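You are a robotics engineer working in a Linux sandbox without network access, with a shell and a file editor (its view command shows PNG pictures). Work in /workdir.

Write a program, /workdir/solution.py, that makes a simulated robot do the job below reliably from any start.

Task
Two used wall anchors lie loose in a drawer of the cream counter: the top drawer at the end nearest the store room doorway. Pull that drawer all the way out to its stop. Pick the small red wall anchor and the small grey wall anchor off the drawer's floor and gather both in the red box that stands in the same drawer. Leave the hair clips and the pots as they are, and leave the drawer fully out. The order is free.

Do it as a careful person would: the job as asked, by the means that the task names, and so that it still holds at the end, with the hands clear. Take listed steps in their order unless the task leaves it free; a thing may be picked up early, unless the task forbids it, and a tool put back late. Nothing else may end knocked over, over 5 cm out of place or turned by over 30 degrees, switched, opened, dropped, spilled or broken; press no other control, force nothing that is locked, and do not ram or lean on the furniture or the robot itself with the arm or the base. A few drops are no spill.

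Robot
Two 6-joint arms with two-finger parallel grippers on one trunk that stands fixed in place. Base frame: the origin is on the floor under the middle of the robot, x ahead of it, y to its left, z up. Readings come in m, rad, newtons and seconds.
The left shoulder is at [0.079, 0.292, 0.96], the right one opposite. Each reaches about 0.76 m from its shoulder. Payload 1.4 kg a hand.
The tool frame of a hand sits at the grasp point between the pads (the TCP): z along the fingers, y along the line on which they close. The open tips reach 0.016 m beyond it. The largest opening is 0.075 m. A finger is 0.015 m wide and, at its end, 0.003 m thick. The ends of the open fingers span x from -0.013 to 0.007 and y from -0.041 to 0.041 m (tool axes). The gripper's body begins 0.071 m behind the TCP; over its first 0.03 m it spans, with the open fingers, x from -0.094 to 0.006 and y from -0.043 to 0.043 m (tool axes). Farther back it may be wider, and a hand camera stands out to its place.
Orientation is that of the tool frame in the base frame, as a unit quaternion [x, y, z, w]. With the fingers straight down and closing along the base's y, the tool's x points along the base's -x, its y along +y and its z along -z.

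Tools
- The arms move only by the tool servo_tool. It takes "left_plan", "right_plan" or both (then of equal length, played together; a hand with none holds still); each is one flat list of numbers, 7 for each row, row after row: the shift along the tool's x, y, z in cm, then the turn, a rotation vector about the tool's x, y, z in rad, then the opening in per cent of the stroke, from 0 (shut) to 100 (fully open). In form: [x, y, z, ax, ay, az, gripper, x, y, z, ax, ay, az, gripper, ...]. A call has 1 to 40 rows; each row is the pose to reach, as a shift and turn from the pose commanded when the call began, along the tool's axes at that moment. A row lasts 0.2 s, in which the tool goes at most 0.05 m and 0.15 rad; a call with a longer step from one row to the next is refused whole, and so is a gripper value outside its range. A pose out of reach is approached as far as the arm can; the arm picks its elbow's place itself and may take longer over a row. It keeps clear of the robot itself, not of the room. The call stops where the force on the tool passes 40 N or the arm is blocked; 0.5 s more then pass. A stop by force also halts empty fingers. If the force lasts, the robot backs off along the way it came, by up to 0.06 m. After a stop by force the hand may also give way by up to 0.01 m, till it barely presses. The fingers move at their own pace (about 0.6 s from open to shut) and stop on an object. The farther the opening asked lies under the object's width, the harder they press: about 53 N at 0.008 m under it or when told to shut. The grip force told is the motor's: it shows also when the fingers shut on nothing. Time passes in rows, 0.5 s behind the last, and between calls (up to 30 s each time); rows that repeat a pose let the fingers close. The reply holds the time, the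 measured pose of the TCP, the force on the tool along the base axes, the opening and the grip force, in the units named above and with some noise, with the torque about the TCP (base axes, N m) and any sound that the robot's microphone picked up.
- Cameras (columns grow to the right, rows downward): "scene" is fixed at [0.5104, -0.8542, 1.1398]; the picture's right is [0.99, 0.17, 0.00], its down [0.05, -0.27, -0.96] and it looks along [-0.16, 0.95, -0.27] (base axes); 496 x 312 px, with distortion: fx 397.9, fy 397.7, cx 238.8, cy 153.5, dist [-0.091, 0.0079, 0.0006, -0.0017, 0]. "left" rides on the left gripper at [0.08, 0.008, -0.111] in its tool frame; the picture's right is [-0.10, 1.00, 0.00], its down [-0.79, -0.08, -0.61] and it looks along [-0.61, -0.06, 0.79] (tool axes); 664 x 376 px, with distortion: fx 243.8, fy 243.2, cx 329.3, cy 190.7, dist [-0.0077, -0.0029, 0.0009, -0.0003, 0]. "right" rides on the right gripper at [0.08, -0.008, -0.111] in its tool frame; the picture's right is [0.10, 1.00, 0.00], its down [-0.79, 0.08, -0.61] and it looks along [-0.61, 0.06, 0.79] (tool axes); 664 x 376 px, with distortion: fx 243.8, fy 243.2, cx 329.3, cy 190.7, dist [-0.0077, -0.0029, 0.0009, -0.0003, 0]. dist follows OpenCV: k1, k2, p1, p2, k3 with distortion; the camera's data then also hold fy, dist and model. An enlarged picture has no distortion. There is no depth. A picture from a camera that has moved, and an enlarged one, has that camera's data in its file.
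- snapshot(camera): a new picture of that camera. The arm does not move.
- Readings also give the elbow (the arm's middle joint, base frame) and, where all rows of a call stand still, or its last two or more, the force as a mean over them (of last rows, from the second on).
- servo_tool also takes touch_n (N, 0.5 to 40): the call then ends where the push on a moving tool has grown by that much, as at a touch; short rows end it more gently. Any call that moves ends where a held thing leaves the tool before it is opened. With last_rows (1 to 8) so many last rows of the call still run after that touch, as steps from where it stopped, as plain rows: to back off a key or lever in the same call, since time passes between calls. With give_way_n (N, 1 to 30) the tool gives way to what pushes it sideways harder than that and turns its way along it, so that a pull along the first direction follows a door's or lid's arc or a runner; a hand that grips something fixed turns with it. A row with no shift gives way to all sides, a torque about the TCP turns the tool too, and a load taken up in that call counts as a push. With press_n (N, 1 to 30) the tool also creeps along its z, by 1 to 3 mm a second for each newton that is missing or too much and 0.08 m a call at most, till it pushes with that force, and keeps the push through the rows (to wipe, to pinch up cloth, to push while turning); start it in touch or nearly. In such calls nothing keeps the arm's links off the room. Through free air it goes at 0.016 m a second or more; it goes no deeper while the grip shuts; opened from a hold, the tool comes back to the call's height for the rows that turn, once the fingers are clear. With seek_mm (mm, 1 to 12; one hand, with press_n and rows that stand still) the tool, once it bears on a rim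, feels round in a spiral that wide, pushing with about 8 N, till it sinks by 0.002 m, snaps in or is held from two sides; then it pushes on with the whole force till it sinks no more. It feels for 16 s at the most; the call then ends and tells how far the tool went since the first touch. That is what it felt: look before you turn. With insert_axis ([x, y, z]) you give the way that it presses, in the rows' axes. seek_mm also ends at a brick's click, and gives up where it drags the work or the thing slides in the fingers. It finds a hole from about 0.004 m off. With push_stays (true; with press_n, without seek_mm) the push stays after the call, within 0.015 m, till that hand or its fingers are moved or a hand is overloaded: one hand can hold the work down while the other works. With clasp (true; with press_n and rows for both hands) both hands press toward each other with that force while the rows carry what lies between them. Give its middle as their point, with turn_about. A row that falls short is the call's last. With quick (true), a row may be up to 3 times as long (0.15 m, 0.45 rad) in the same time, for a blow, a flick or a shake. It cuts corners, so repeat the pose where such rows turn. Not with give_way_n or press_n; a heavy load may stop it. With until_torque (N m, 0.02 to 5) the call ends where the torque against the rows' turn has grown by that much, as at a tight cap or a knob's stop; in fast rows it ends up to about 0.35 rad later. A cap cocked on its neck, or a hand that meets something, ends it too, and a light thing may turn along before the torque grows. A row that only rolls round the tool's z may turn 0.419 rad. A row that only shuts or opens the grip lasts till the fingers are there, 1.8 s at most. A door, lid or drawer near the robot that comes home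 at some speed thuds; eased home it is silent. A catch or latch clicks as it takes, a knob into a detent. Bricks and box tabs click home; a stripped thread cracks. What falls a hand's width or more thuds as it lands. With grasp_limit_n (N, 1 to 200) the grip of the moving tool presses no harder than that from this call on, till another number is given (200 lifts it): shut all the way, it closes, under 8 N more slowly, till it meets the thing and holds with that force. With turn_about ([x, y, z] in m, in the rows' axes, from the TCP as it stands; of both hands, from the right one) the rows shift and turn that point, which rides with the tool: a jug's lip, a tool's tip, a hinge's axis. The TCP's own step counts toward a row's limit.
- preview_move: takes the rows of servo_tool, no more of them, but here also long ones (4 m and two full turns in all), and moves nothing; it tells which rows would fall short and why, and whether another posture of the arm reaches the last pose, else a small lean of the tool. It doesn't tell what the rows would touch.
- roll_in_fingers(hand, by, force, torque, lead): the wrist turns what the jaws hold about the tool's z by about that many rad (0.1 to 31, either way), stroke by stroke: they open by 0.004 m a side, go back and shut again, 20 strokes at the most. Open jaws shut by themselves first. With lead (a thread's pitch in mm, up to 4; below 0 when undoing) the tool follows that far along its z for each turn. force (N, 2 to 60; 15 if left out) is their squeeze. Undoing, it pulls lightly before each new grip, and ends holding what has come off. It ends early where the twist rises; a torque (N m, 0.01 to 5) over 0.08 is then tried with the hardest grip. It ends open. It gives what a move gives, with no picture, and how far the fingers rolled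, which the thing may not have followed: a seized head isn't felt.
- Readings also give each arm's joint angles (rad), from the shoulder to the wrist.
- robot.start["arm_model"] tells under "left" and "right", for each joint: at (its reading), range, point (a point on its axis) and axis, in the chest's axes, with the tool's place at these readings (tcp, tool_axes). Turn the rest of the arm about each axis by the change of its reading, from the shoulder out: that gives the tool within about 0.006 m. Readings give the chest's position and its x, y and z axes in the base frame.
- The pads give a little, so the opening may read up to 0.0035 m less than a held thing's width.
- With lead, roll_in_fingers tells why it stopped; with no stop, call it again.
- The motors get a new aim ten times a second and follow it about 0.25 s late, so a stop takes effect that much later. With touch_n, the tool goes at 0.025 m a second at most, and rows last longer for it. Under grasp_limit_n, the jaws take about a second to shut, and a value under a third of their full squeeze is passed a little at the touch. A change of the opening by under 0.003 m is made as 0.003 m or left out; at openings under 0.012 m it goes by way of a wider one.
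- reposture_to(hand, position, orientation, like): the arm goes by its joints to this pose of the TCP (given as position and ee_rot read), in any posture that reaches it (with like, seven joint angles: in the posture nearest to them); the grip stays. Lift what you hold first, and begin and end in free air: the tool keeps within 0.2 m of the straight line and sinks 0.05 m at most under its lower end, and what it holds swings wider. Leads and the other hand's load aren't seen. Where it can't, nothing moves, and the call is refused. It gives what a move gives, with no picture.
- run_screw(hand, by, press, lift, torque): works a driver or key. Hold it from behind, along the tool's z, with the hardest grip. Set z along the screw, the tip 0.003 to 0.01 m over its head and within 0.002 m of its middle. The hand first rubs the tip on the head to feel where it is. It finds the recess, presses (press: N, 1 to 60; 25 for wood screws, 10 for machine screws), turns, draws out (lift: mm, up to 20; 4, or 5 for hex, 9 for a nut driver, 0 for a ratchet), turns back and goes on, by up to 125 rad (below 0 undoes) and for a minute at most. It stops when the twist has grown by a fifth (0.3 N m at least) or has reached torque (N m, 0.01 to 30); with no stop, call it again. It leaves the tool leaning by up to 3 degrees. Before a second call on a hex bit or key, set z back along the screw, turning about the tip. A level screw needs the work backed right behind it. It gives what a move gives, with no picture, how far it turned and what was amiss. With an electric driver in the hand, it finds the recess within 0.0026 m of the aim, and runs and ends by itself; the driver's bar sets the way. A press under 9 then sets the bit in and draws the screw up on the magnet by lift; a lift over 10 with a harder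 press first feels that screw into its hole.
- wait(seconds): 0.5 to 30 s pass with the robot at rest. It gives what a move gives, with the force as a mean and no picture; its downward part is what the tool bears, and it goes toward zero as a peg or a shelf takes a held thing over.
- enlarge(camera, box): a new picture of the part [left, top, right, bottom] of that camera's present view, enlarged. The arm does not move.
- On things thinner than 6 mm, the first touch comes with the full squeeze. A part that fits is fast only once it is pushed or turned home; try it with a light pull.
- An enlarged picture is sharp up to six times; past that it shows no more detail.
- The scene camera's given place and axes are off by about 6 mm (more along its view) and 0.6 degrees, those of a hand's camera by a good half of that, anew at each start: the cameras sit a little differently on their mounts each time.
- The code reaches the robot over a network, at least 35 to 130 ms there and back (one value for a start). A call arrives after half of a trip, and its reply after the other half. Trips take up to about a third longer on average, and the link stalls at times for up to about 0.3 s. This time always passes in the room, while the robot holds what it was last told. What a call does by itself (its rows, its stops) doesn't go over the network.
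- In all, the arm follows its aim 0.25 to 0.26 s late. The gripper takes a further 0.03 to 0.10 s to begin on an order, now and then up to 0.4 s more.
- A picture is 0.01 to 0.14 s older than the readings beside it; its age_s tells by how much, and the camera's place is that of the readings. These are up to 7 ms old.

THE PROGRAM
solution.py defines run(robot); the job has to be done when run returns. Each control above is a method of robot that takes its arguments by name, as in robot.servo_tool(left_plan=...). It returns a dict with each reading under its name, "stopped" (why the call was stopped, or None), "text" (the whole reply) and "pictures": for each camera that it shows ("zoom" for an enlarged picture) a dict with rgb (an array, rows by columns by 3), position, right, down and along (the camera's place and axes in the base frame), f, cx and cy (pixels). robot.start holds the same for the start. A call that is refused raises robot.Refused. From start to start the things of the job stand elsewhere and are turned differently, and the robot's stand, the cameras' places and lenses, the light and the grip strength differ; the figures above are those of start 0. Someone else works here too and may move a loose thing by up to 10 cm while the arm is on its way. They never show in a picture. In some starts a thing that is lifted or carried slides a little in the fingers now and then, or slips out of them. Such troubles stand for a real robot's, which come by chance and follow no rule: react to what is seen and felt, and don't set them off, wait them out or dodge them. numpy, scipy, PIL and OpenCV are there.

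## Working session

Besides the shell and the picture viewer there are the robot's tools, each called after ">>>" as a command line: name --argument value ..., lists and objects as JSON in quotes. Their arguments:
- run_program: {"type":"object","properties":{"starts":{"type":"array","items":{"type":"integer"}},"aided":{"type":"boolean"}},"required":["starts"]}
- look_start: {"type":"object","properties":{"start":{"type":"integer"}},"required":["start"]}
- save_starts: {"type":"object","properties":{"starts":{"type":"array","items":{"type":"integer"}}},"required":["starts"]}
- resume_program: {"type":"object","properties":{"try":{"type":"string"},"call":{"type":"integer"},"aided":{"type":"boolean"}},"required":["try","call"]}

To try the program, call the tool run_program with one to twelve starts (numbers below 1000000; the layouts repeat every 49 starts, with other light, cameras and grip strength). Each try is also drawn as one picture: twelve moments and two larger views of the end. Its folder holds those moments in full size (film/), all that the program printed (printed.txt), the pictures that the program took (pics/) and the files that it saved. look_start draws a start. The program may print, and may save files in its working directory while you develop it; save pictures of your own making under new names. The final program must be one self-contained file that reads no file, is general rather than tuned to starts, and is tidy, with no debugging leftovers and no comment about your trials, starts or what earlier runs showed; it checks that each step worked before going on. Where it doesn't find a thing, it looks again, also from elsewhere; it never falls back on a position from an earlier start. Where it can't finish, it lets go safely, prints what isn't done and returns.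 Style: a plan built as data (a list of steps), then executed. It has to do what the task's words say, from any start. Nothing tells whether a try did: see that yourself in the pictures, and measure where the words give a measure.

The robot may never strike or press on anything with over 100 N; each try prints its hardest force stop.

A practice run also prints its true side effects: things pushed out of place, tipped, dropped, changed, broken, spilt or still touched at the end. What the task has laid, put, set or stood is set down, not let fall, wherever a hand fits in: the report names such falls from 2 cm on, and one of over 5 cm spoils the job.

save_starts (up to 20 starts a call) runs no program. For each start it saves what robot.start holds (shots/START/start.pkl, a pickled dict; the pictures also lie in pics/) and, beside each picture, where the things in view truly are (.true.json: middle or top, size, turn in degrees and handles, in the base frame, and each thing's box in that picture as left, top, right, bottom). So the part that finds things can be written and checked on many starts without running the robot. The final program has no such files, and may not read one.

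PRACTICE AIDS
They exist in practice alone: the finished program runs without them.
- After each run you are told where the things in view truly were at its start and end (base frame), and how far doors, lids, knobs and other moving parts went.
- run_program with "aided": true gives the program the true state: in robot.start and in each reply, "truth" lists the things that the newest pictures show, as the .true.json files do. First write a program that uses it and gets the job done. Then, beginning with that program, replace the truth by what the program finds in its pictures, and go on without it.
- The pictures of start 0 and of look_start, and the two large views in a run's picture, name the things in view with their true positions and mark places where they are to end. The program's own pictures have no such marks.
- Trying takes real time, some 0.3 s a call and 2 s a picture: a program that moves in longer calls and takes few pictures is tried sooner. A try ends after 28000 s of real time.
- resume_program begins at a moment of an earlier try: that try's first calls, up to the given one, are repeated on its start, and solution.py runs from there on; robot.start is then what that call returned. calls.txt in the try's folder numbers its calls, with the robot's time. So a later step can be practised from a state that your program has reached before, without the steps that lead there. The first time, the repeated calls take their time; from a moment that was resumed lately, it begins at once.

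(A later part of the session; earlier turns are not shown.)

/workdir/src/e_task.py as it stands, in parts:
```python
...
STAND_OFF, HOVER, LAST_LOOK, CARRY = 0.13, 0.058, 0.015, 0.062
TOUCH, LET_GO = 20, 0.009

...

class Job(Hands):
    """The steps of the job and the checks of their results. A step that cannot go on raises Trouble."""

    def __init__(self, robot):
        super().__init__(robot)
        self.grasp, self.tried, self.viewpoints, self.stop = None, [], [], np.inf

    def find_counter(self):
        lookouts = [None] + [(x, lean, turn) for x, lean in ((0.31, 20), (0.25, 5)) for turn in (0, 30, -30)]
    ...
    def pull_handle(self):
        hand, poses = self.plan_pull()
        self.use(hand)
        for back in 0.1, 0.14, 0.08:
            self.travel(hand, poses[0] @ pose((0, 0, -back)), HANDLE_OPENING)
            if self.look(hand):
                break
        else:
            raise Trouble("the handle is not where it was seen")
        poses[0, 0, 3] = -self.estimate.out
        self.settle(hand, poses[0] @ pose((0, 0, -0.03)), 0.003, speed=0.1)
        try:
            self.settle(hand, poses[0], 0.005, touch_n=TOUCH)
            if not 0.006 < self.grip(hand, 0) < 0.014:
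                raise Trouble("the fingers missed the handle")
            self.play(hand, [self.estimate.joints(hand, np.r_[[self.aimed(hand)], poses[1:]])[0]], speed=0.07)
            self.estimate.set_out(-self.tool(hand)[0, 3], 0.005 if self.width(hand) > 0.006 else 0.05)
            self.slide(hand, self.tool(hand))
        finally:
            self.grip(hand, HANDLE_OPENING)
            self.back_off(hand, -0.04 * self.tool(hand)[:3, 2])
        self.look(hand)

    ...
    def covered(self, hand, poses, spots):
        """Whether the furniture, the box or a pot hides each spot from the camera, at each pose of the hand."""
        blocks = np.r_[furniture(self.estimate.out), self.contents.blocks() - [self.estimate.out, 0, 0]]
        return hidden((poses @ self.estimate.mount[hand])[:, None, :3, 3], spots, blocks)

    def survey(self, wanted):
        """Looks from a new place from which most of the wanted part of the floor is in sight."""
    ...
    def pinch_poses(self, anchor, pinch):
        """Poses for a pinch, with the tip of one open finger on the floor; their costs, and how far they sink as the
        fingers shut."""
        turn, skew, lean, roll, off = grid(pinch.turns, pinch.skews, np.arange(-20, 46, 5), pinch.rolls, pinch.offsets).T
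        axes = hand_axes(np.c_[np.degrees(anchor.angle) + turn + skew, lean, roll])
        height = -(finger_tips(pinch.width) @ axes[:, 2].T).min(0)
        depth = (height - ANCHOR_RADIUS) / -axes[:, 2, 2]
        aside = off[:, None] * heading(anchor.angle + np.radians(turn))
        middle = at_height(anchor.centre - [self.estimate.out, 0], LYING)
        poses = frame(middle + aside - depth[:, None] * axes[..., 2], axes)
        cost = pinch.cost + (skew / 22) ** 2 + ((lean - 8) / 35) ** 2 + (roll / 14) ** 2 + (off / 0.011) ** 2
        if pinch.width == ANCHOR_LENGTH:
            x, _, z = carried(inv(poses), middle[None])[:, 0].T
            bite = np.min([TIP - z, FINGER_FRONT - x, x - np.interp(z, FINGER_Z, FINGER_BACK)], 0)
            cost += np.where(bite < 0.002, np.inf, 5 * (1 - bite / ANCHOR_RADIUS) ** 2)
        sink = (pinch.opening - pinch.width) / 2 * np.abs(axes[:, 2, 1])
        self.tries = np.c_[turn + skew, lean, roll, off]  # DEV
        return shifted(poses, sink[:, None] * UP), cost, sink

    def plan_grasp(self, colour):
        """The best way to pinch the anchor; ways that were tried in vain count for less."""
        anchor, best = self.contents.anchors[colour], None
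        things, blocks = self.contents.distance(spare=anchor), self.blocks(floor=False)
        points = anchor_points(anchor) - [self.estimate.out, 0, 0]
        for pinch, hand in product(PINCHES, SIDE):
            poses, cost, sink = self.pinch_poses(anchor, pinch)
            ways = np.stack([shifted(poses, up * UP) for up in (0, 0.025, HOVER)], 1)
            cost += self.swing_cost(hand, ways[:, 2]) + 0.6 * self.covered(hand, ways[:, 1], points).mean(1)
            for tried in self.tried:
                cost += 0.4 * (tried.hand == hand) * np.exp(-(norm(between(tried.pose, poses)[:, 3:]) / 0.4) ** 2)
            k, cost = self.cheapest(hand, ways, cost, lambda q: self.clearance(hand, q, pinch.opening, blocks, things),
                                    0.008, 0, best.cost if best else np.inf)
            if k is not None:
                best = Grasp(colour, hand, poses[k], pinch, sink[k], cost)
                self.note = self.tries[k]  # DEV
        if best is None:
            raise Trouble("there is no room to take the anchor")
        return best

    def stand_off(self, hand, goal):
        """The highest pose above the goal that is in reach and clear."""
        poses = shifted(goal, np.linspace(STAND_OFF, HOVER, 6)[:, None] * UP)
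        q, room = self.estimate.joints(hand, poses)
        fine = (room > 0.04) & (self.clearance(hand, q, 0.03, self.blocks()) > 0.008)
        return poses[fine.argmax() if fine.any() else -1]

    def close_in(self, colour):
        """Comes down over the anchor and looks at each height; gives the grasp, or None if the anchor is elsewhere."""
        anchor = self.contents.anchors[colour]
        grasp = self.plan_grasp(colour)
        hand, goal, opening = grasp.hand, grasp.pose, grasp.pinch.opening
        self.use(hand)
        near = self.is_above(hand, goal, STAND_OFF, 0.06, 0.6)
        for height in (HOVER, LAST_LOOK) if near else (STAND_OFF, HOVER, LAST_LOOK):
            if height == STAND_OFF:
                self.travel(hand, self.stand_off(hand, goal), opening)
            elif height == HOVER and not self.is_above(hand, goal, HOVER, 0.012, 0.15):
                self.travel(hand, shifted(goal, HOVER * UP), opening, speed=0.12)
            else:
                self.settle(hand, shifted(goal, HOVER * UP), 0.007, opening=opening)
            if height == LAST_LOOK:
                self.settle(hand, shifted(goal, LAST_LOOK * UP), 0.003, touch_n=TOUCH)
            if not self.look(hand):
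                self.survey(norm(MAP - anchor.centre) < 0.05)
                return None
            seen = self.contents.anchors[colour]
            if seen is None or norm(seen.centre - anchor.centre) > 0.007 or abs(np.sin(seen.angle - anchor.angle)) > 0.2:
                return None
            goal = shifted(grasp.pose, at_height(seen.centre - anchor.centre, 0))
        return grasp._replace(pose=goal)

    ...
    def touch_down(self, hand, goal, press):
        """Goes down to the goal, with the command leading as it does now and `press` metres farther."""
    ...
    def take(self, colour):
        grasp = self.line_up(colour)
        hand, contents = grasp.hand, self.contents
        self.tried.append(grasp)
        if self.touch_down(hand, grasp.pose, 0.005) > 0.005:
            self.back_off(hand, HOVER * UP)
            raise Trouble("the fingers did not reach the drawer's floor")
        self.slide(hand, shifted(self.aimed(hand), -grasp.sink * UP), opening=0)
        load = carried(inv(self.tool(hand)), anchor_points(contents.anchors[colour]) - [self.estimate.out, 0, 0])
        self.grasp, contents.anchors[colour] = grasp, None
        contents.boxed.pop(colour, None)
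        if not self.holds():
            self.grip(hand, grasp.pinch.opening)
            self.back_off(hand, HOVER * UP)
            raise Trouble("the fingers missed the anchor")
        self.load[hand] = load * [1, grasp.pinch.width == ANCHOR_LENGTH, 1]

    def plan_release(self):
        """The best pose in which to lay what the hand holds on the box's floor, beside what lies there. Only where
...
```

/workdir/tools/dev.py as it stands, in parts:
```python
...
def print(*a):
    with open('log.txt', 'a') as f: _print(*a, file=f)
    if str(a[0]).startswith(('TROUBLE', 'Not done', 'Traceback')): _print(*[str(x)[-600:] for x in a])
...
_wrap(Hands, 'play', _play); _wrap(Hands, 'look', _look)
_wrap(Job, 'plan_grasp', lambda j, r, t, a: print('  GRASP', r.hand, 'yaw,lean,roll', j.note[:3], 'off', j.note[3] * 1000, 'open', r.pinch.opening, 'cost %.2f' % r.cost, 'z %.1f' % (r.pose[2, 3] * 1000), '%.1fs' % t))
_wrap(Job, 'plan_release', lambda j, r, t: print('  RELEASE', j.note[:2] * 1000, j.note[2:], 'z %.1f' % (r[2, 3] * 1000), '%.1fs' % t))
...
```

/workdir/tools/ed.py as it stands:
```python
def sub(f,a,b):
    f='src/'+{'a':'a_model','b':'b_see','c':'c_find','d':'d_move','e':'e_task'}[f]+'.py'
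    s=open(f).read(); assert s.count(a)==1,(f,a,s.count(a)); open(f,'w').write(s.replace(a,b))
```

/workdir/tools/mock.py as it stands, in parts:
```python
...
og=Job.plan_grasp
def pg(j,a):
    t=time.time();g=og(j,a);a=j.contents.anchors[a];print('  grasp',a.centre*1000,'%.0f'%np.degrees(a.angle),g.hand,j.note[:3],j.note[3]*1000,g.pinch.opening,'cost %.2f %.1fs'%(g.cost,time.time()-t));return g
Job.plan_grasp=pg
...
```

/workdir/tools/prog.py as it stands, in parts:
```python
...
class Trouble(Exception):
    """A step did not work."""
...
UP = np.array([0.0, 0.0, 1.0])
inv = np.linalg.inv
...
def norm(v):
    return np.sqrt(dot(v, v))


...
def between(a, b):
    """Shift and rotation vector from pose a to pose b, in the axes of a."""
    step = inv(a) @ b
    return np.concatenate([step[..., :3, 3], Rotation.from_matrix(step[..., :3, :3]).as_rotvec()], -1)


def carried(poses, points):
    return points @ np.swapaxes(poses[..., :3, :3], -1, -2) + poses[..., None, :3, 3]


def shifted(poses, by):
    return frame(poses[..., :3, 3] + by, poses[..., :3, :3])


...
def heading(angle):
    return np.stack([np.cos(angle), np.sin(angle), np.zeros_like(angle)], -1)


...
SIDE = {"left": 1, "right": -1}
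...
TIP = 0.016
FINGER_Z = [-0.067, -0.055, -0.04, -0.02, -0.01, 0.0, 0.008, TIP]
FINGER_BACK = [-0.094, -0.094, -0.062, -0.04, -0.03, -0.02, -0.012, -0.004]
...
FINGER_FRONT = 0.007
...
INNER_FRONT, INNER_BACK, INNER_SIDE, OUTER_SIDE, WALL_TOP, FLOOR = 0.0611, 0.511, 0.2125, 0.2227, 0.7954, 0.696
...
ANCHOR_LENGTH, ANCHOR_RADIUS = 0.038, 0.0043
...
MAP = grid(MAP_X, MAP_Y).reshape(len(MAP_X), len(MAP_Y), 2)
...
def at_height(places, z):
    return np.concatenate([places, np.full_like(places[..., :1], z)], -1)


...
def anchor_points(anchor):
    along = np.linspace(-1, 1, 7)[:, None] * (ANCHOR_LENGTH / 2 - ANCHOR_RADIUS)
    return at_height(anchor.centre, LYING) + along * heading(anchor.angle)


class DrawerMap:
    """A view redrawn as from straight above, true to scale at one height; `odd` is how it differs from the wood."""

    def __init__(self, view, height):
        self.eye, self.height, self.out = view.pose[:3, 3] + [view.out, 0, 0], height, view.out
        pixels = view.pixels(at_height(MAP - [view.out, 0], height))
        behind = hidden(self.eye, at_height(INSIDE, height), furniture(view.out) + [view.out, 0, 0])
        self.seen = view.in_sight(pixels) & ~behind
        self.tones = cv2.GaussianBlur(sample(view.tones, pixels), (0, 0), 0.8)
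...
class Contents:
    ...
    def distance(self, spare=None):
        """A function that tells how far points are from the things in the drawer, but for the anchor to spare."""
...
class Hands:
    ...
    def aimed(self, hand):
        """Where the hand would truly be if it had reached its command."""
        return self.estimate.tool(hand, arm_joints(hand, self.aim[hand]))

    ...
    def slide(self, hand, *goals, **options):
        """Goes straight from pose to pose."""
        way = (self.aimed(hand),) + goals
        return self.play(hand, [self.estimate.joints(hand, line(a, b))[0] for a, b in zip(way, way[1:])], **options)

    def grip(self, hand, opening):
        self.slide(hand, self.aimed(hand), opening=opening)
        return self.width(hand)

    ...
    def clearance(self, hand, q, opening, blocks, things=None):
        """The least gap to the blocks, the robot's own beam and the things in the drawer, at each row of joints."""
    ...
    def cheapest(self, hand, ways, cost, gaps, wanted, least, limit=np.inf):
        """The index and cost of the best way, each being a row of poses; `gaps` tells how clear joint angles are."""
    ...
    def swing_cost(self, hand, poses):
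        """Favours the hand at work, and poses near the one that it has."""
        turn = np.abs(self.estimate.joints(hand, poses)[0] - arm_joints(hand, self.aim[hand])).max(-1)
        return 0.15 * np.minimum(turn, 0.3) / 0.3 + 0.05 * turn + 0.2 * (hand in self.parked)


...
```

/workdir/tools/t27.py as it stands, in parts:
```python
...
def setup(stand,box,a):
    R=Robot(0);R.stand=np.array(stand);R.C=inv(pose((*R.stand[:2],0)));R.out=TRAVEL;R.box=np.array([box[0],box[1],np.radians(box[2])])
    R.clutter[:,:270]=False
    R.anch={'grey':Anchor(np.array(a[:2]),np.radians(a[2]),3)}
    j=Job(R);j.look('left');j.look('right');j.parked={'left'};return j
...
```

```bash
cd /workdir && python3 - <<'E'
import sys;sys.path.insert(0,'tools')
from ed import sub
sub('c','''class DrawerMap:''','''def into_wall(anchor):
    """The shift by which an anchor was seen sunk into a wall, where it cannot lie."""
    reach = np.abs(anchor_points(anchor)[0, :2] - anchor.centre) + ANCHOR_RADIUS
    return anchor.centre - np.clip(anchor.centre, [INNER_FRONT, -INNER_SIDE] + reach, [INNER_BACK, INNER_SIDE] - reach)


class DrawerMap:''')
s=open('src/e_task.py').read()
a=s.index('TOUCH, LET_GO'); b=s.index('class Job(Hands):')
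s=s[:a]+'''TOUCH, SQUEEZE, LET_GO = 20, 25, 0.009

Pinch = namedtuple("Pinch", "turns skews rolls offsets opening width cost")
Grasp = namedtuple("Grasp", "colour hand pose pinch sink cost")

ACROSS = Pinch([0, 180], np.arange(-30, 31, 10), np.arange(-24, 25, 4), np.linspace(-0.01, 0.01, 5),
               0.028, 2 * ANCHOR_RADIUS, 0)
END_TO_END = Pinch([90, -90], np.arange(-15, 16, 5), np.arange(-9, 10, 3), np.linspace(-0.006, 0.006, 9),
                   0.064, ANCHOR_LENGTH, 2)
PINCHES = [ACROSS, ACROSS._replace(opening=0.02, cost=0.5), END_TO_END, END_TO_END._replace(opening=0.053, cost=2.8)]


'''+s[b:]
a=s.index('        if pinch.width == ANCHOR_LENGTH:'); b=s.index('        sink = (pinch.opening')
s=s[:a]+'''        if pinch.width == ANCHOR_LENGTH:
            ends = middle + np.outer([-0.5, 0.5], ANCHOR_LENGTH * heading(anchor.angle))
            x, _, z = carried(inv(poses), ends).T
            bite = np.min([TIP - z, FINGER_FRONT - x, x - np.interp(z, FINGER_Z, FINGER_BACK)], (0, 1))
            cost += np.where(bite < 0.0015, np.inf, 5 * (1 - bite / ANCHOR_RADIUS) ** 2)
'''+s[b:]
a=s.index('    def plan_grasp(self, colour):'); b=s.index('    def stand_off(')
s=s[:a]+'''    def plan_grasp(self, seen, colour):
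        """The best way to pinch the anchor, if there is one; ways that were tried in vain count for less. Where
        nothing else is left, a finger may brush what is beside the anchor."""
        anchor, best = seen._replace(centre=seen.centre - into_wall(seen)), None
        things, blocks = self.contents.distance(spare=seen), self.blocks(floor=False)
        points = anchor_points(anchor) - [self.estimate.out, 0, 0]
        for pinch, hand in product(PINCHES, SIDE):
            poses, cost, sink = self.pinch_poses(anchor, pinch)
            ways = np.stack([shifted(poses, up * UP) for up in (0, 0.025, HOVER)], 1)
            cost += self.swing_cost(hand, ways[:, 2]) + 0.6 * self.covered(hand, ways[:, 1], points).mean(1)
            for tried in self.tried:
                cost += 0.6 * (tried.hand == hand) * np.exp(-(norm(between(tried.pose, poses)[:, 3:]) / 0.4) ** 2)
            k, cost = self.cheapest(hand, ways, cost, lambda q: self.clearance(hand, q, pinch.opening, blocks, things),
                                    0.008, -0.004, best.cost if best else np.inf)
            if k is not None:
                best = Grasp(colour, hand, shifted(poses[k], at_height(into_wall(seen), 0)), pinch, sink[k], cost)
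                self.note = self.tries[k]  # DEV
        return best

'''+s[b:]
open('src/e_task.py','w').write(s)
sub('e','''        grasp = self.plan_grasp(colour)
        hand, goal''','''        grasp = self.plan_grasp(anchor, colour)
        if grasp is None:
            self.survey(norm(MAP - anchor.centre) < 0.05)
            raise Trouble("there is no room to take the anchor")
        hand, goal''')
sub('e','''        if self.touch_down(hand, grasp.pose, 0.005) > 0.005:''','''        if self.touch_down(hand, grasp.pose, 0.005 + grasp.sink) > 0.005:''')
sub('e','''        self.slide(hand, shifted(self.aimed(hand), -grasp.sink * UP), opening=0)
''','''        self.grip(hand, grasp.pinch.width + 0.006)
        self.grip(hand, 0, grasp_limit_n=SQUEEZE)
''')
sub('d','''    def grip(self, hand, opening):
        self.slide(hand, self.aimed(hand), opening=opening)''','''    def grip(self, hand, opening, **options):
        self.slide(hand, self.aimed(hand), opening=opening, **options)''')
sub('e','self.grip(hand, 0) < 0.014','self.grip(hand, 0, grasp_limit_n=200) < 0.014')
E
sed -i "s/lambda j, r, t, a: print('  GRASP', r.hand,/lambda j, r, t, *a: r and print('  GRASP', r.hand,/" tools/dev.py
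sed -i "s/^def pg(j,a):/def pg(j,a,c):/; s/g=og(j,a);a=j.contents.anchors\[a\];print/g=og(j,a,c);g and print/" tools/mock.py
tools/build.sh tools/dev.py; cat > tools/t28.py <<'E'
from t27 import *
for a in (.332,-.202,18),(.330,-.207,15),(.332,-.208,0),(.332,-.205,10),(.332,-.205,-10),(.332,-.201,-25),(.332,-.198,45),(.335,-.194,90):
    j=setup([.595,.05,0],(.24,-.146,104),a)
    try: j.take('grey');j.plan_release();print('    ',j.note)
    except Trouble as e: print(a,e)
E
python3 tools/t28.py
```

```text
  grasp [ 332. -202.] 18 right [-20.  30. -24.] 10.0 0.02 cost 7.56 5.4s
(0.332, -0.202, 18) the fingers missed the anchor
  grasp [ 330. -207.] 15 right [-20.  30. -20.] 10.0 0.02 cost 9.52 6.0s
(0.33, -0.207, 15) the fingers missed the anchor
  grasp [ 332. -208.] 0 left [-30.  45. -24.] 0.0 0.02 cost 13.07 6.3s
(0.332, -0.208, 0) the fingers missed the anchor
  grasp [ 332. -205.] 10 right [-10.  30. -24.] 10.0 0.02 cost 10.26 6.8s
(0.332, -0.205, 10) the fingers missed the anchor
  grasp [ 332. -205.] -10 left [-30.  45. -24.] 0.0 0.02 cost 8.93 5.9s
(0.332, -0.205, -10) the fingers missed the anchor
  grasp [ 332. -201.] -25 left [-20.  45. -20.] 0.0 0.02 cost 5.69 6.3s
(0.332, -0.201, -25) the fingers missed the anchor
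  grasp [ 332. -198.] 45 left [210.  45.  16.] 0.0 0.028 cost 5.02 5.3s
(0.332, -0.198, 45) the fingers missed the anchor
  grasp [ 335. -194.] 90 right [  0.   0. -12.] 0.0 0.028 cost 1.69 2.5s
(0.335, -0.194, 90) the fingers missed the anchor
```

```bash
cd /workdir; ls; wc -l src/*.py; cat src/e_task.py
```

```text
pics
runs
shots
solution.py
src
src_v1
src_v2
src_v3
start0
tools
view
  266 src/a_model.py
  315 src/b_see.py
  279 src/c_find.py
  215 src/d_move.py
  450 src/e_task.py
 1525 total
# ------------------------------------------------------------------------------------------------------ the job

HANDLE_OPENING, HOOK_Z = 0.038, 0.821
STAND_OFF, HOVER, LAST_LOOK, CARRY = 0.13, 0.058, 0.015, 0.062
TOUCH, SQUEEZE, LET_GO = 20, 25, 0.009

Pinch = namedtuple("Pinch", "turns skews rolls offsets opening width cost")
Grasp = namedtuple("Grasp", "colour hand pose pinch sink cost")

ACROSS = Pinch([0, 180], np.arange(-30, 31, 10), np.arange(-24, 25, 4), np.linspace(-0.01, 0.01, 5),
               0.028, 2 * ANCHOR_RADIUS, 0)
END_TO_END = Pinch([90, -90], np.arange(-15, 16, 5), np.arange(-9, 10, 3), np.linspace(-0.006, 0.006, 9),
                   0.064, ANCHOR_LENGTH, 2)
PINCHES = [ACROSS, ACROSS._replace(opening=0.02, cost=0.5), END_TO_END, END_TO_END._replace(opening=0.053, cost=2.8)]


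class Job(Hands):
    """The steps of the job and the checks of their results. A step that cannot go on raises Trouble."""

    def __init__(self, robot):
        super().__init__(robot)
        self.grasp, self.tried, self.viewpoints, self.stop = None, [], [], np.inf

    def find_counter(self):
        lookouts = [None] + [(x, lean, turn) for x, lean in ((0.31, 20), (0.25, 5)) for turn in (0, 30, -30)]
        waiting = list(SIDE)
        for lookout in lookouts:
            for hand in list(waiting):
                if lookout is not None:
                    x, lean, turn = lookout
                    goal = frame([x, 0.19 * SIDE[hand], 1.02], hand_axes([turn, lean, 0]))
                    self.play(hand, [np.linspace(arm_joints(hand, self.aim[hand]), arm_joints(hand, goal), 10)])
                if self.look(hand):
                    waiting.remove(hand)
            if self.estimate.located and (lookout is not None or not waiting):
                return
        raise Trouble("the counter is not in sight")

    def most_out(self):
        """How far the drawer can come before its front would meet the robot's beam."""
        outs = np.arange(0.1, TRAVEL + 0.0005, 0.001)
        corners = grid(FACE - outs, [-HALF_FRONT, HALF_FRONT], [PANEL_TOP])
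        ahead = carried(inv(self.estimate.robot_frame()), corners)[:, 0].reshape(-1, 2).min(1)
        return outs[ahead > BEAM[1, 0]].max(initial=0.1)

    def plan_pull(self):
        """The hand and the poses with which to take the handle and pull it as far as there is room for the hand."""
        now, plans = self.estimate.out, []
        for hand, side, first, last, far in product(SIDE, (1, -1), (45, 35, 55), (20, 30), (0.33, 0.3, 0.27, 0.24, 0.21)):
            outs = np.linspace(now, far, 6)
            lean = np.interp(outs, [0.08, far], [first, last])
            poses = frame(at_height(np.c_[-outs, 0 * outs], HANDLE_Z), hand_axes(side * np.c_[0 * lean - 90, 0 * lean, lean]))
            q, room = self.estimate.joints(hand, np.r_[[poses[0] @ pose((0, 0, -0.1))], poses])
            if far > now and far < self.most_out() - 0.02 and room.min() > 0.03:
                plans.append((far + min(room.min(), 0.25) / 2 - abs(first - 45) / 500 - last / 2000, hand, poses, q, outs))
        for _, hand, poses, q, outs in sorted(plans, key=lambda plan: -plan[0]):
            beam = block_distance(arm_balls(hand, q[-1], HANDLE_OPENING)[0], BEAM[None]).min()
            gaps = [self.clearance(hand, row, HANDLE_OPENING, np.r_[furniture(out), surroundings(out)[1:]])
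                    for row, out in zip(q[1:], outs)]
            if beam > 0.045 and min(gaps) > 0.003:
                return hand, poses
        raise Trouble("no hand reaches the drawer's handle")

    def pull_handle(self):
        hand, poses = self.plan_pull()
        self.use(hand)
        for back in 0.1, 0.14, 0.08:
            self.travel(hand, poses[0] @ pose((0, 0, -back)), HANDLE_OPENING)
            if self.look(hand):
                break
        else:
            raise Trouble("the handle is not where it was seen")
        poses[0, 0, 3] = -self.estimate.out
        self.settle(hand, poses[0] @ pose((0, 0, -0.03)), 0.003, speed=0.1)
        try:
            self.settle(hand, poses[0], 0.005, touch_n=TOUCH)
            if not 0.006 < self.grip(hand, 0, grasp_limit_n=200) < 0.014:
                raise Trouble("the fingers missed the handle")
            self.play(hand, [self.estimate.joints(hand, np.r_[[self.aimed(hand)], poses[1:]])[0]], speed=0.07)
            self.estimate.set_out(-self.tool(hand)[0, 3], 0.005 if self.width(hand) > 0.006 else 0.05)
            self.slide(hand, self.tool(hand))
        finally:
            self.grip(hand, HANDLE_OPENING)
            self.back_off(hand, -0.04 * self.tool(hand)[:3, 2])
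        self.look(hand)

    def draw_to_stop(self):
        """The handle ends up too near the robot for a hand, so the last stretch is pulled from behind the front."""
        most = self.most_out()
        if most < TRAVEL - 0.015 and self.estimate.out > most - 0.01:
            raise Trouble("the robot's own frame stands in the drawer's way")
        tries = grid([0, 0.06, -0.06], [0, 8, 16])

        def hooked(behind, high=HOOK_Z):
            return frame(np.c_[np.full(len(tries), PANEL_BACK + behind), tries[:, 0], np.full(len(tries), high)],
                         hand_axes(np.outer(tries[:, 1], [0, 1, 0])))

        way, plans = np.stack([hooked(0.035 - self.estimate.out, high) for high in (0.9, HOOK_Z)], 1), {}
        for hand in SIDE:
            cost = np.abs(tries) @ [2, 0.05] + 0.5 * (hand in self.parked) + self.strain(hand, hooked(-most))
            plans[hand] = self.cheapest(hand, way, cost, lambda q: self.clearance(hand, q, 0, self.blocks()), 0.012, 0.004)
        hand = min(plans, key=lambda h: plans[h][1])
        choice = plans[hand][0]
        if choice is None:
            raise Trouble("no hand reaches behind the drawer's front")
        self.use(hand)
        self.travel(hand, way[choice, 0], 0)
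        self.look(hand)
        self.settle(hand, hooked(0.035 - self.estimate.out, 0.9)[choice], 0.008)
        self.settle(hand, hooked(0.035 - self.estimate.out)[choice], 0.008, speed=0.08)
        reached = self.estimate.out - 0.01
        for aim in np.arange(max(self.estimate.out, most - 0.02), most + 0.11, 0.015):
            stopped = self.slide(hand, hooked(FINGER_FRONT - aim)[choice], speed=0.05)
            edge = carried(self.tool(hand), np.array([[FINGER_FRONT, 0, HOOK_Z - PANEL_TOP]]))[0]
            before, reached = reached, PANEL_BACK - edge[0]
            stalled = stopped or (reached > most - 0.012 and reached - before < 0.004)
            if stalled:
                break
        self.estimate.set_out(min(reached, TRAVEL), 0.006)
        self.back_off(hand, [0.03, 0, 0], 0.08 * UP)
        if not self.look(hand):
            self.survey(self.open_floor())
        if stalled and self.estimate.out > TRAVEL - 0.006:
            self.stop = min(self.estimate.out, TRAVEL)

    def is_fully_out(self):
        return self.estimate.out > self.stop - 0.003

    def open_floor(self):
        """The floor that is not under the worktop, without what the box and the pots stand on."""
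        floor = MAP[..., 0] < self.estimate.out + TOP_FRONT
        for outline in self.contents.outlines():
            floor &= norm(MAP - outline[:, :2].mean(0)) > np.ptp(outline[:, :2], axis=0).mean() / 2 + 0.018
        return floor

    def covered(self, hand, poses, spots):
        """Whether the furniture, the box or a pot hides each spot from the camera, at each pose of the hand."""
        blocks = np.r_[furniture(self.estimate.out), self.contents.blocks() - [self.estimate.out, 0, 0]]
        return hidden((poses @ self.estimate.mount[hand])[:, None, :3, 3], spots, blocks)

    def survey(self, wanted):
        """Looks from a new place from which most of the wanted part of the floor is in sight."""
        spots = at_height(INSIDE[::14, ::14][wanted[::14, ::14]], LYING) - [self.estimate.out, 0, 0]
        tries = grid([0.1, 0.17, 0.24, 0.31], np.linspace(-0.18, 0.18, 7), [0.92, 0.97], np.arange(-75, 76, 25), [0, 12, 25])
        poses = frame(tries[:, :3] - [self.estimate.out, 0, 0], hand_axes(np.c_[tries[:, 3:], np.zeros(len(tries))]))
        plans = {}
        for hand in SIDE:
            view, cameras = self.last_view[hand], poses @ self.estimate.mount[hand]
            view.mask_hand(self.estimate.mount[hand], 0)
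            eyes = cameras[:, None, :3, 3]
            shown = view.in_sight(view.pixels(spots, cameras)) & ~self.covered(hand, poses, spots)
            worth = (shown * np.minimum(0.36 / norm(spots - eyes), 1) ** 2).sum(1) / max(len(spots), 1)
            again = sum(np.exp(-(norm(eyes[:, 0] - eye) / 0.06) ** 2) for eye in self.viewpoints[-4:])
            plans[hand] = self.cheapest(hand, poses[:, None], 4 * (1 - worth) + again + self.swing_cost(hand, poses),
                                        lambda q: self.clearance(hand, q, 0, self.blocks()), 0.03, 0.015)
        hand = min(plans, key=lambda h: plans[h][1])
        if plans[hand][0] is None:
            raise Trouble("no hand can look into the drawer")
        self.use(hand)
        self.travel(hand, poses[plans[hand][0]], 0)
        self.look(hand)
        self.viewpoints.append(self.last_view[hand].pose[:3, 3])

    def search(self, found):
        """Looks over the whole floor, view by view, till `found` says so."""
        self.contents.unseen[:] = True
        for _ in range(5):
            wanted = self.contents.unseen & self.open_floor()
            if found() or wanted.sum() < 600:
                break
            self.survey(wanted)
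        return found()

    def look_over(self):
        """Shows whether the drawer has crept in or an anchor still lies on its floor."""
        self.estimate.set_out(self.estimate.out, 0.003)
        self.survey(self.open_floor())

    def pinch_poses(self, anchor, pinch):
        """Poses for a pinch, with the tip of one open finger on the floor; their costs, and how far they sink as the
        fingers shut."""
        turn, skew, lean, roll, off = grid(pinch.turns, pinch.skews, np.arange(-20, 46, 5), pinch.rolls, pinch.offsets).T
        axes = hand_axes(np.c_[np.degrees(anchor.angle) + turn + skew, lean, roll])
        height = -(finger_tips(pinch.width) @ axes[:, 2].T).min(0)
        depth = (height - ANCHOR_RADIUS) / -axes[:, 2, 2]
        aside = off[:, None] * heading(anchor.angle + np.radians(turn))
        middle = at_height(anchor.centre - [self.estimate.out, 0], LYING)
        poses = frame(middle + aside - depth[:, None] * axes[..., 2], axes)
        cost = pinch.cost + (skew / 22) ** 2 + ((lean - 8) / 35) ** 2 + (roll / 14) ** 2 + (off / 0.011) ** 2
        if pinch.width == ANCHOR_LENGTH:
            ends = middle + np.outer([-0.5, 0.5], ANCHOR_LENGTH * heading(anchor.angle))
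            x, _, z = carried(inv(poses), ends).T
            bite = np.min([TIP - z, FINGER_FRONT - x, x - np.interp(z, FINGER_Z, FINGER_BACK)], (0, 1))
            cost += np.where(bite < 0.0015, np.inf, 5 * (1 - bite / ANCHOR_RADIUS) ** 2)
        sink = (pinch.opening - pinch.width) / 2 * np.abs(axes[:, 2, 1])
        self.tries = np.c_[turn + skew, lean, roll, off]  # DEV
        return shifted(poses, sink[:, None] * UP), cost, sink

    def plan_grasp(self, seen, colour):
        """The best way to pinch the anchor, if there is one; ways that were tried in vain count for less. Where
        nothing else is left, a finger may brush what is beside the anchor."""
        anchor, best = seen._replace(centre=seen.centre - into_wall(seen)), None
        things, blocks = self.contents.distance(spare=seen), self.blocks(floor=False)
        points = anchor_points(anchor) - [self.estimate.out, 0, 0]
        for pinch, hand in product(PINCHES, SIDE):
            poses, cost, sink = self.pinch_poses(anchor, pinch)
            ways = np.stack([shifted(poses, up * UP) for up in (0, 0.025, HOVER)], 1)
            cost += self.swing_cost(hand, ways[:, 2]) + 0.6 * self.covered(hand, ways[:, 1], points).mean(1)
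            for tried in self.tried:
                cost += 0.6 * (tried.hand == hand) * np.exp(-(norm(between(tried.pose, poses)[:, 3:]) / 0.4) ** 2)
            k, cost = self.cheapest(hand, ways, cost, lambda q: self.clearance(hand, q, pinch.opening, blocks, things),
                                    0.008, -0.004, best.cost if best else np.inf)
            if k is not None:
                best = Grasp(colour, hand, shifted(poses[k], at_height(into_wall(seen), 0)), pinch, sink[k], cost)
                self.note = self.tries[k]  # DEV
        return best

    def stand_off(self, hand, goal):
        """The highest pose above the goal that is in reach and clear."""
        poses = shifted(goal, np.linspace(STAND_OFF, HOVER, 6)[:, None] * UP)
        q, room = self.estimate.joints(hand, poses)
        fine = (room > 0.04) & (self.clearance(hand, q, 0.03, self.blocks()) > 0.008)
        return poses[fine.argmax() if fine.any() else -1]

    def close_in(self, colour):
        """Comes down over the anchor and looks at each height; gives the grasp, or None if the anchor is elsewhere."""
        anchor = self.contents.anchors[colour]
        grasp = self.plan_grasp(anchor, colour)
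        if grasp is None:
            self.survey(norm(MAP - anchor.centre) < 0.05)
            raise Trouble("there is no room to take the anchor")
        hand, goal, opening = grasp.hand, grasp.pose, grasp.pinch.opening
        self.use(hand)
        near = self.is_above(hand, goal, STAND_OFF, 0.06, 0.6)
        for height in (HOVER, LAST_LOOK) if near else (STAND_OFF, HOVER, LAST_LOOK):
            if height == STAND_OFF:
                self.travel(hand, self.stand_off(hand, goal), opening)
            elif height == HOVER and not self.is_above(hand, goal, HOVER, 0.012, 0.15):
                self.travel(hand, shifted(goal, HOVER * UP), opening, speed=0.12)
            else:
                self.settle(hand, shifted(goal, HOVER * UP), 0.007, opening=opening)
            if height == LAST_LOOK:
                self.settle(hand, shifted(goal, LAST_LOOK * UP), 0.003, touch_n=TOUCH)
            if not self.look(hand):
                self.survey(norm(MAP - anchor.centre) < 0.05)
                return None
            seen = self.contents.anchors[colour]
            if seen is None or norm(seen.centre - anchor.centre) > 0.007 or abs(np.sin(seen.angle - anchor.angle)) > 0.2:
                return None
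            goal = shifted(grasp.pose, at_height(seen.centre - anchor.centre, 0))
        return grasp._replace(pose=goal)

    def line_up(self, colour):
        contents = self.contents
        for _ in range(6):
            if not self.search(lambda: contents.anchors[colour] is not None and contents.box is not None):
                raise Trouble("the red box is not in sight" if contents.box is None else "the anchor is not in sight")
            if (anchor := contents.anchors[colour]).sightings < 2:
                self.survey(norm(MAP - anchor.centre) < 0.05)
                if contents.anchors[colour] is anchor:
                    contents.anchors[colour] = None
            elif (grasp := self.close_in(colour)) is not None and contents.box is not None:
                return grasp
        raise Trouble("the anchor could not be lined up")

    def touch_down(self, hand, goal, press):
        """Goes down to the goal, with the command leading as it does now and `press` metres farther."""
        for _ in range(2):
            miss = goal[:3, 3] - self.tool(hand)[:3, 3]
            self.slide(hand, shifted(self.aimed(hand), miss - press * UP), touch_n=TOUCH)
            if self.tool(hand)[2, 3] < goal[2, 3] + 0.003:
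                break
        return self.tool(hand)[2, 3] - goal[2, 3]

    def holds(self):
        grasp = self.grasp
        if grasp is None or self.opening[grasp.hand] > 0:
            return False
        return -0.005 < self.width(grasp.hand) - grasp.pinch.width < 0.003

    def check_hold(self):
        if not self.holds():
            raise Trouble("the anchor has slipped out of the fingers")

    def load_points(self):
        """Where in the drawer the anchor is, or would be, that the hand took."""
        hand = self.grasp.hand
        return carried(self.tool(hand), self.load[hand]) + [self.estimate.out, 0, 0]

    def take(self, colour):
        grasp = self.line_up(colour)
        hand, contents = grasp.hand, self.contents
        self.tried.append(grasp)
        if self.touch_down(hand, grasp.pose, 0.005 + grasp.sink) > 0.005:
            self.back_off(hand, HOVER * UP)
            raise Trouble("the fingers did not reach the drawer's floor")
        self.grip(hand, grasp.pinch.width + 0.006)
        self.grip(hand, 0, grasp_limit_n=SQUEEZE)
        load = carried(inv(self.tool(hand)), anchor_points(contents.anchors[colour]) - [self.estimate.out, 0, 0])
        self.grasp, contents.anchors[colour] = grasp, None
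        contents.boxed.pop(colour, None)
        if not self.holds():
            self.grip(hand, grasp.pinch.opening)
            self.back_off(hand, HOVER * UP)
            raise Trouble("the fingers missed the anchor")
        self.load[hand] = load * [1, grasp.pinch.width == ANCHOR_LENGTH, 1]

    def plan_release(self):
        """The best pose in which to lay what the hand holds on the box's floor, beside what lies there. Only where
        the hand does not fit that deep does it stay a little higher."""
        hand, box, boxed = self.grasp.hand, self.contents.box, list(self.contents.boxed.values())
        things, blocks = self.contents.distance(), self.blocks(floor=False)
        opening, load = self.grasp.pinch.width + LET_GO, self.load[hand]
        tries = grid(np.linspace(-0.024, 0.024, 5), np.linspace(-0.018, 0.018, 5), np.arange(-180, 180, 15),
                     np.arange(-20, 41, 10), np.arange(-20, 21, 10))
        axes = hand_axes(tries[:, 2:] + [np.degrees(box[2]) % 15, 0, 0])
        places = carried(box_frame(box), at_height(tries[:, :2], 0))[:, :2] - (axes @ load.mean(0))[:, :2]
        laid = carried(inv(box_frame(box)) @ frame(at_height(places, 0), axes), load)[..., :2]
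        cost = (axes[:, 2] @ unit(load[-1] - load[0]) / 0.35) ** 2 + (tries[:, 4] / 30) ** 2
        cost += 0 if boxed else 0.3 * (1 - np.abs(tries[:, 0]) / 0.024)
        for other in boxed:
            cost += 1.5 * np.maximum(1 - norm(laid[:, :, None] - other[:, :2]).min((1, 2)) / 0.028, 0)
        tips, under = (finger_tips(opening) @ axes[:, 2].T).min(0), (load @ axes[:, 2].T).min(0) - ANCHOR_RADIUS
        best, limit = None, np.inf
        for above, extra in (0.002, 0), (0.009, 0.3), (0.015, 1), (0.03, 5):
            if extra < limit:
                heights = BOX_FLOOR + np.maximum(0.002 - tips, above - under)
                poses = frame(np.c_[places - [self.estimate.out, 0], heights], axes)
                ways = np.stack([shifted(poses, up * UP) for up in (0, 0.02, 0.04, CARRY)], 1)
                k, limit = self.cheapest(hand, ways, cost + extra + 2 * self.swing_cost(hand, ways[:, -1]),
                                         lambda q: self.clearance(hand, q, opening, blocks, things), 0.012, 0.001, limit)
                best = best if k is None else poses[k]
                self.note = self.note if k is None else np.r_[tries[k], 1000 * above, limit]  # DEV
        if best is None:
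            raise Trouble("there is no room to reach into the box")
        return best

    def carry_to_box(self):
        """Lifts the anchor just over the box's rim and follows the box if that has moved; gives the pose to let go in."""
        hand, contents, goal = self.grasp.hand, self.contents, self.plan_release()
        self.slide(hand, shifted(self.grasp.pose, (CARRY + 0.006) * UP), speed=0.09)
        for _ in range(4):
            self.check_hold()
            box = contents.box
            self.travel(hand, shifted(goal, CARRY * UP), speed=0.12)
            self.look(hand)
            self.check_hold()
            if contents.box is None:
                break
            if same_place(contents.box, box):
                return shifted(goal, at_height(contents.box[:2] - box[:2], 0))
            goal = self.plan_release()
        raise Trouble("the red box is not where it was seen")

    def lower(self, goal):
        """Sets the anchor down; tells how far above the goal the hand came to rest."""
        hand = self.grasp.hand
        if self.tool(hand)[2, 3] > goal[2, 3] + 0.02:
            self.settle(hand, shifted(goal, (CARRY - 0.008) * UP), 0.005)
            self.settle(hand, shifted(goal, 0.016 * UP), 0.005, touch_n=TOUCH)
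        return self.touch_down(hand, goal, 0.001)

    def let_go(self):
        """Opens the fingers and rises. An anchor that left them over the box is booked as lying in it."""
        grasp, contents = self.grasp, self.contents
        if contents.box is not None:
            points = carried(inv(box_frame(contents.box)), self.load_points())
            if (np.abs(points.mean(0)[:2]) < BOX_HALF + 0.01).all():
                contents.boxed[grasp.colour] = points
        self.load[grasp.hand] = NOTHING
        self.grip(grasp.hand, grasp.pinch.width + LET_GO)
        self.back_off(grasp.hand, max(FLOOR + TIP + CARRY + 0.015 - self.tool(grasp.hand)[2, 3], 0) * UP)

    def look_for_stray(self, colour):
        self.search(lambda: self.contents.anchors[colour] is not None)

    def gather(self, colour):
        self.take(colour)
        if self.lower(self.carry_to_box()) > 0.015:
            raise Trouble("the anchor could not be set down")
        self.check_hold()
        box = self.contents.box
        self.let_go()
        self.tried.clear()
        self.look(self.grasp.hand)
        if self.contents.box is None or not same_place(self.contents.box, box):
            self.look_for_stray(colour)

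    def recover(self):
        """After trouble, an anchor that is still held is laid back where it was taken, and one that fell is sought."""
        grasp = self.grasp
        if grasp is None or not len(self.load[grasp.hand]):
            return
        with suppress(Trouble):
            if self.holds() and not self.is_above(grasp.hand, grasp.pose, CARRY, 0.012, 0.15):
                self.travel(grasp.hand, shifted(grasp.pose, CARRY * UP), speed=0.12)
            if self.holds():
                self.lower(grasp.pose)
        self.let_go()
        self.look_for_stray(grasp.colour)

    def withdraw(self):
        for hand in sorted(SIDE, key=lambda h: h in self.parked):
            self.park(hand)

    def is_gathered(self, colour):
        return colour in self.contents.boxed and self.contents.anchors[colour] is None


Step = namedtuple("Step", "name action done tries needed")

WORK = [
    Step("find the cream counter", Job.find_counter, lambda job: job.estimate.located, 1, True),
    Step("pull the drawer out by its handle", Job.pull_handle, lambda job: job.estimate.out > 0.17, 3, True),
    Step("bring the drawer to its stop", Job.draw_to_stop, Job.is_fully_out, 3, False),
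    Step("put the red anchor in the box", lambda job: job.gather("red"), lambda job: job.is_gathered("red"), 5, False),
    Step("put the grey anchor in the box", lambda job: job.gather("grey"), lambda job: job.is_gathered("grey"), 5, False),
]
REVIEW = Step("look the drawer over", Job.look_over, None, 1, False)
LEAVE = Step("take the hands away", Job.withdraw, lambda job: len(job.parked) == len(SIDE), 3, False)
PLAN = WORK + [REVIEW] + WORK


def execute(job, step):
    """Tries a step till its result checks out; gives the reason if it never does."""
    reason = "its result did not check out"
    for _ in range(step.tries):
        if step.done is not None and step.done(job):
            break
        try:
            step.action(job)
        except (Trouble, job.robot.Refused) as trouble:
            reason = str(trouble)
            print("TROUBLE", step.name, "-", reason)  # DEV
            with suppress(Trouble, job.robot.Refused):
                job.recover()
    return None if step.done is None or step.done(job) else reason


def run(robot):
    job, reasons = Job(robot), {}
    for step in PLAN:
        reasons[step.name] = execute(job, step)
        if reasons[step.name] and step.needed:
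            break
    if job.estimate.located:
        reasons[LEAVE.name] = execute(job, LEAVE)
    for step in WORK + [LEAVE]:
        if not step.done(job):
            print(f"Not done: {step.name} ({reasons.get(step.name) or 'an earlier step failed'})")
```

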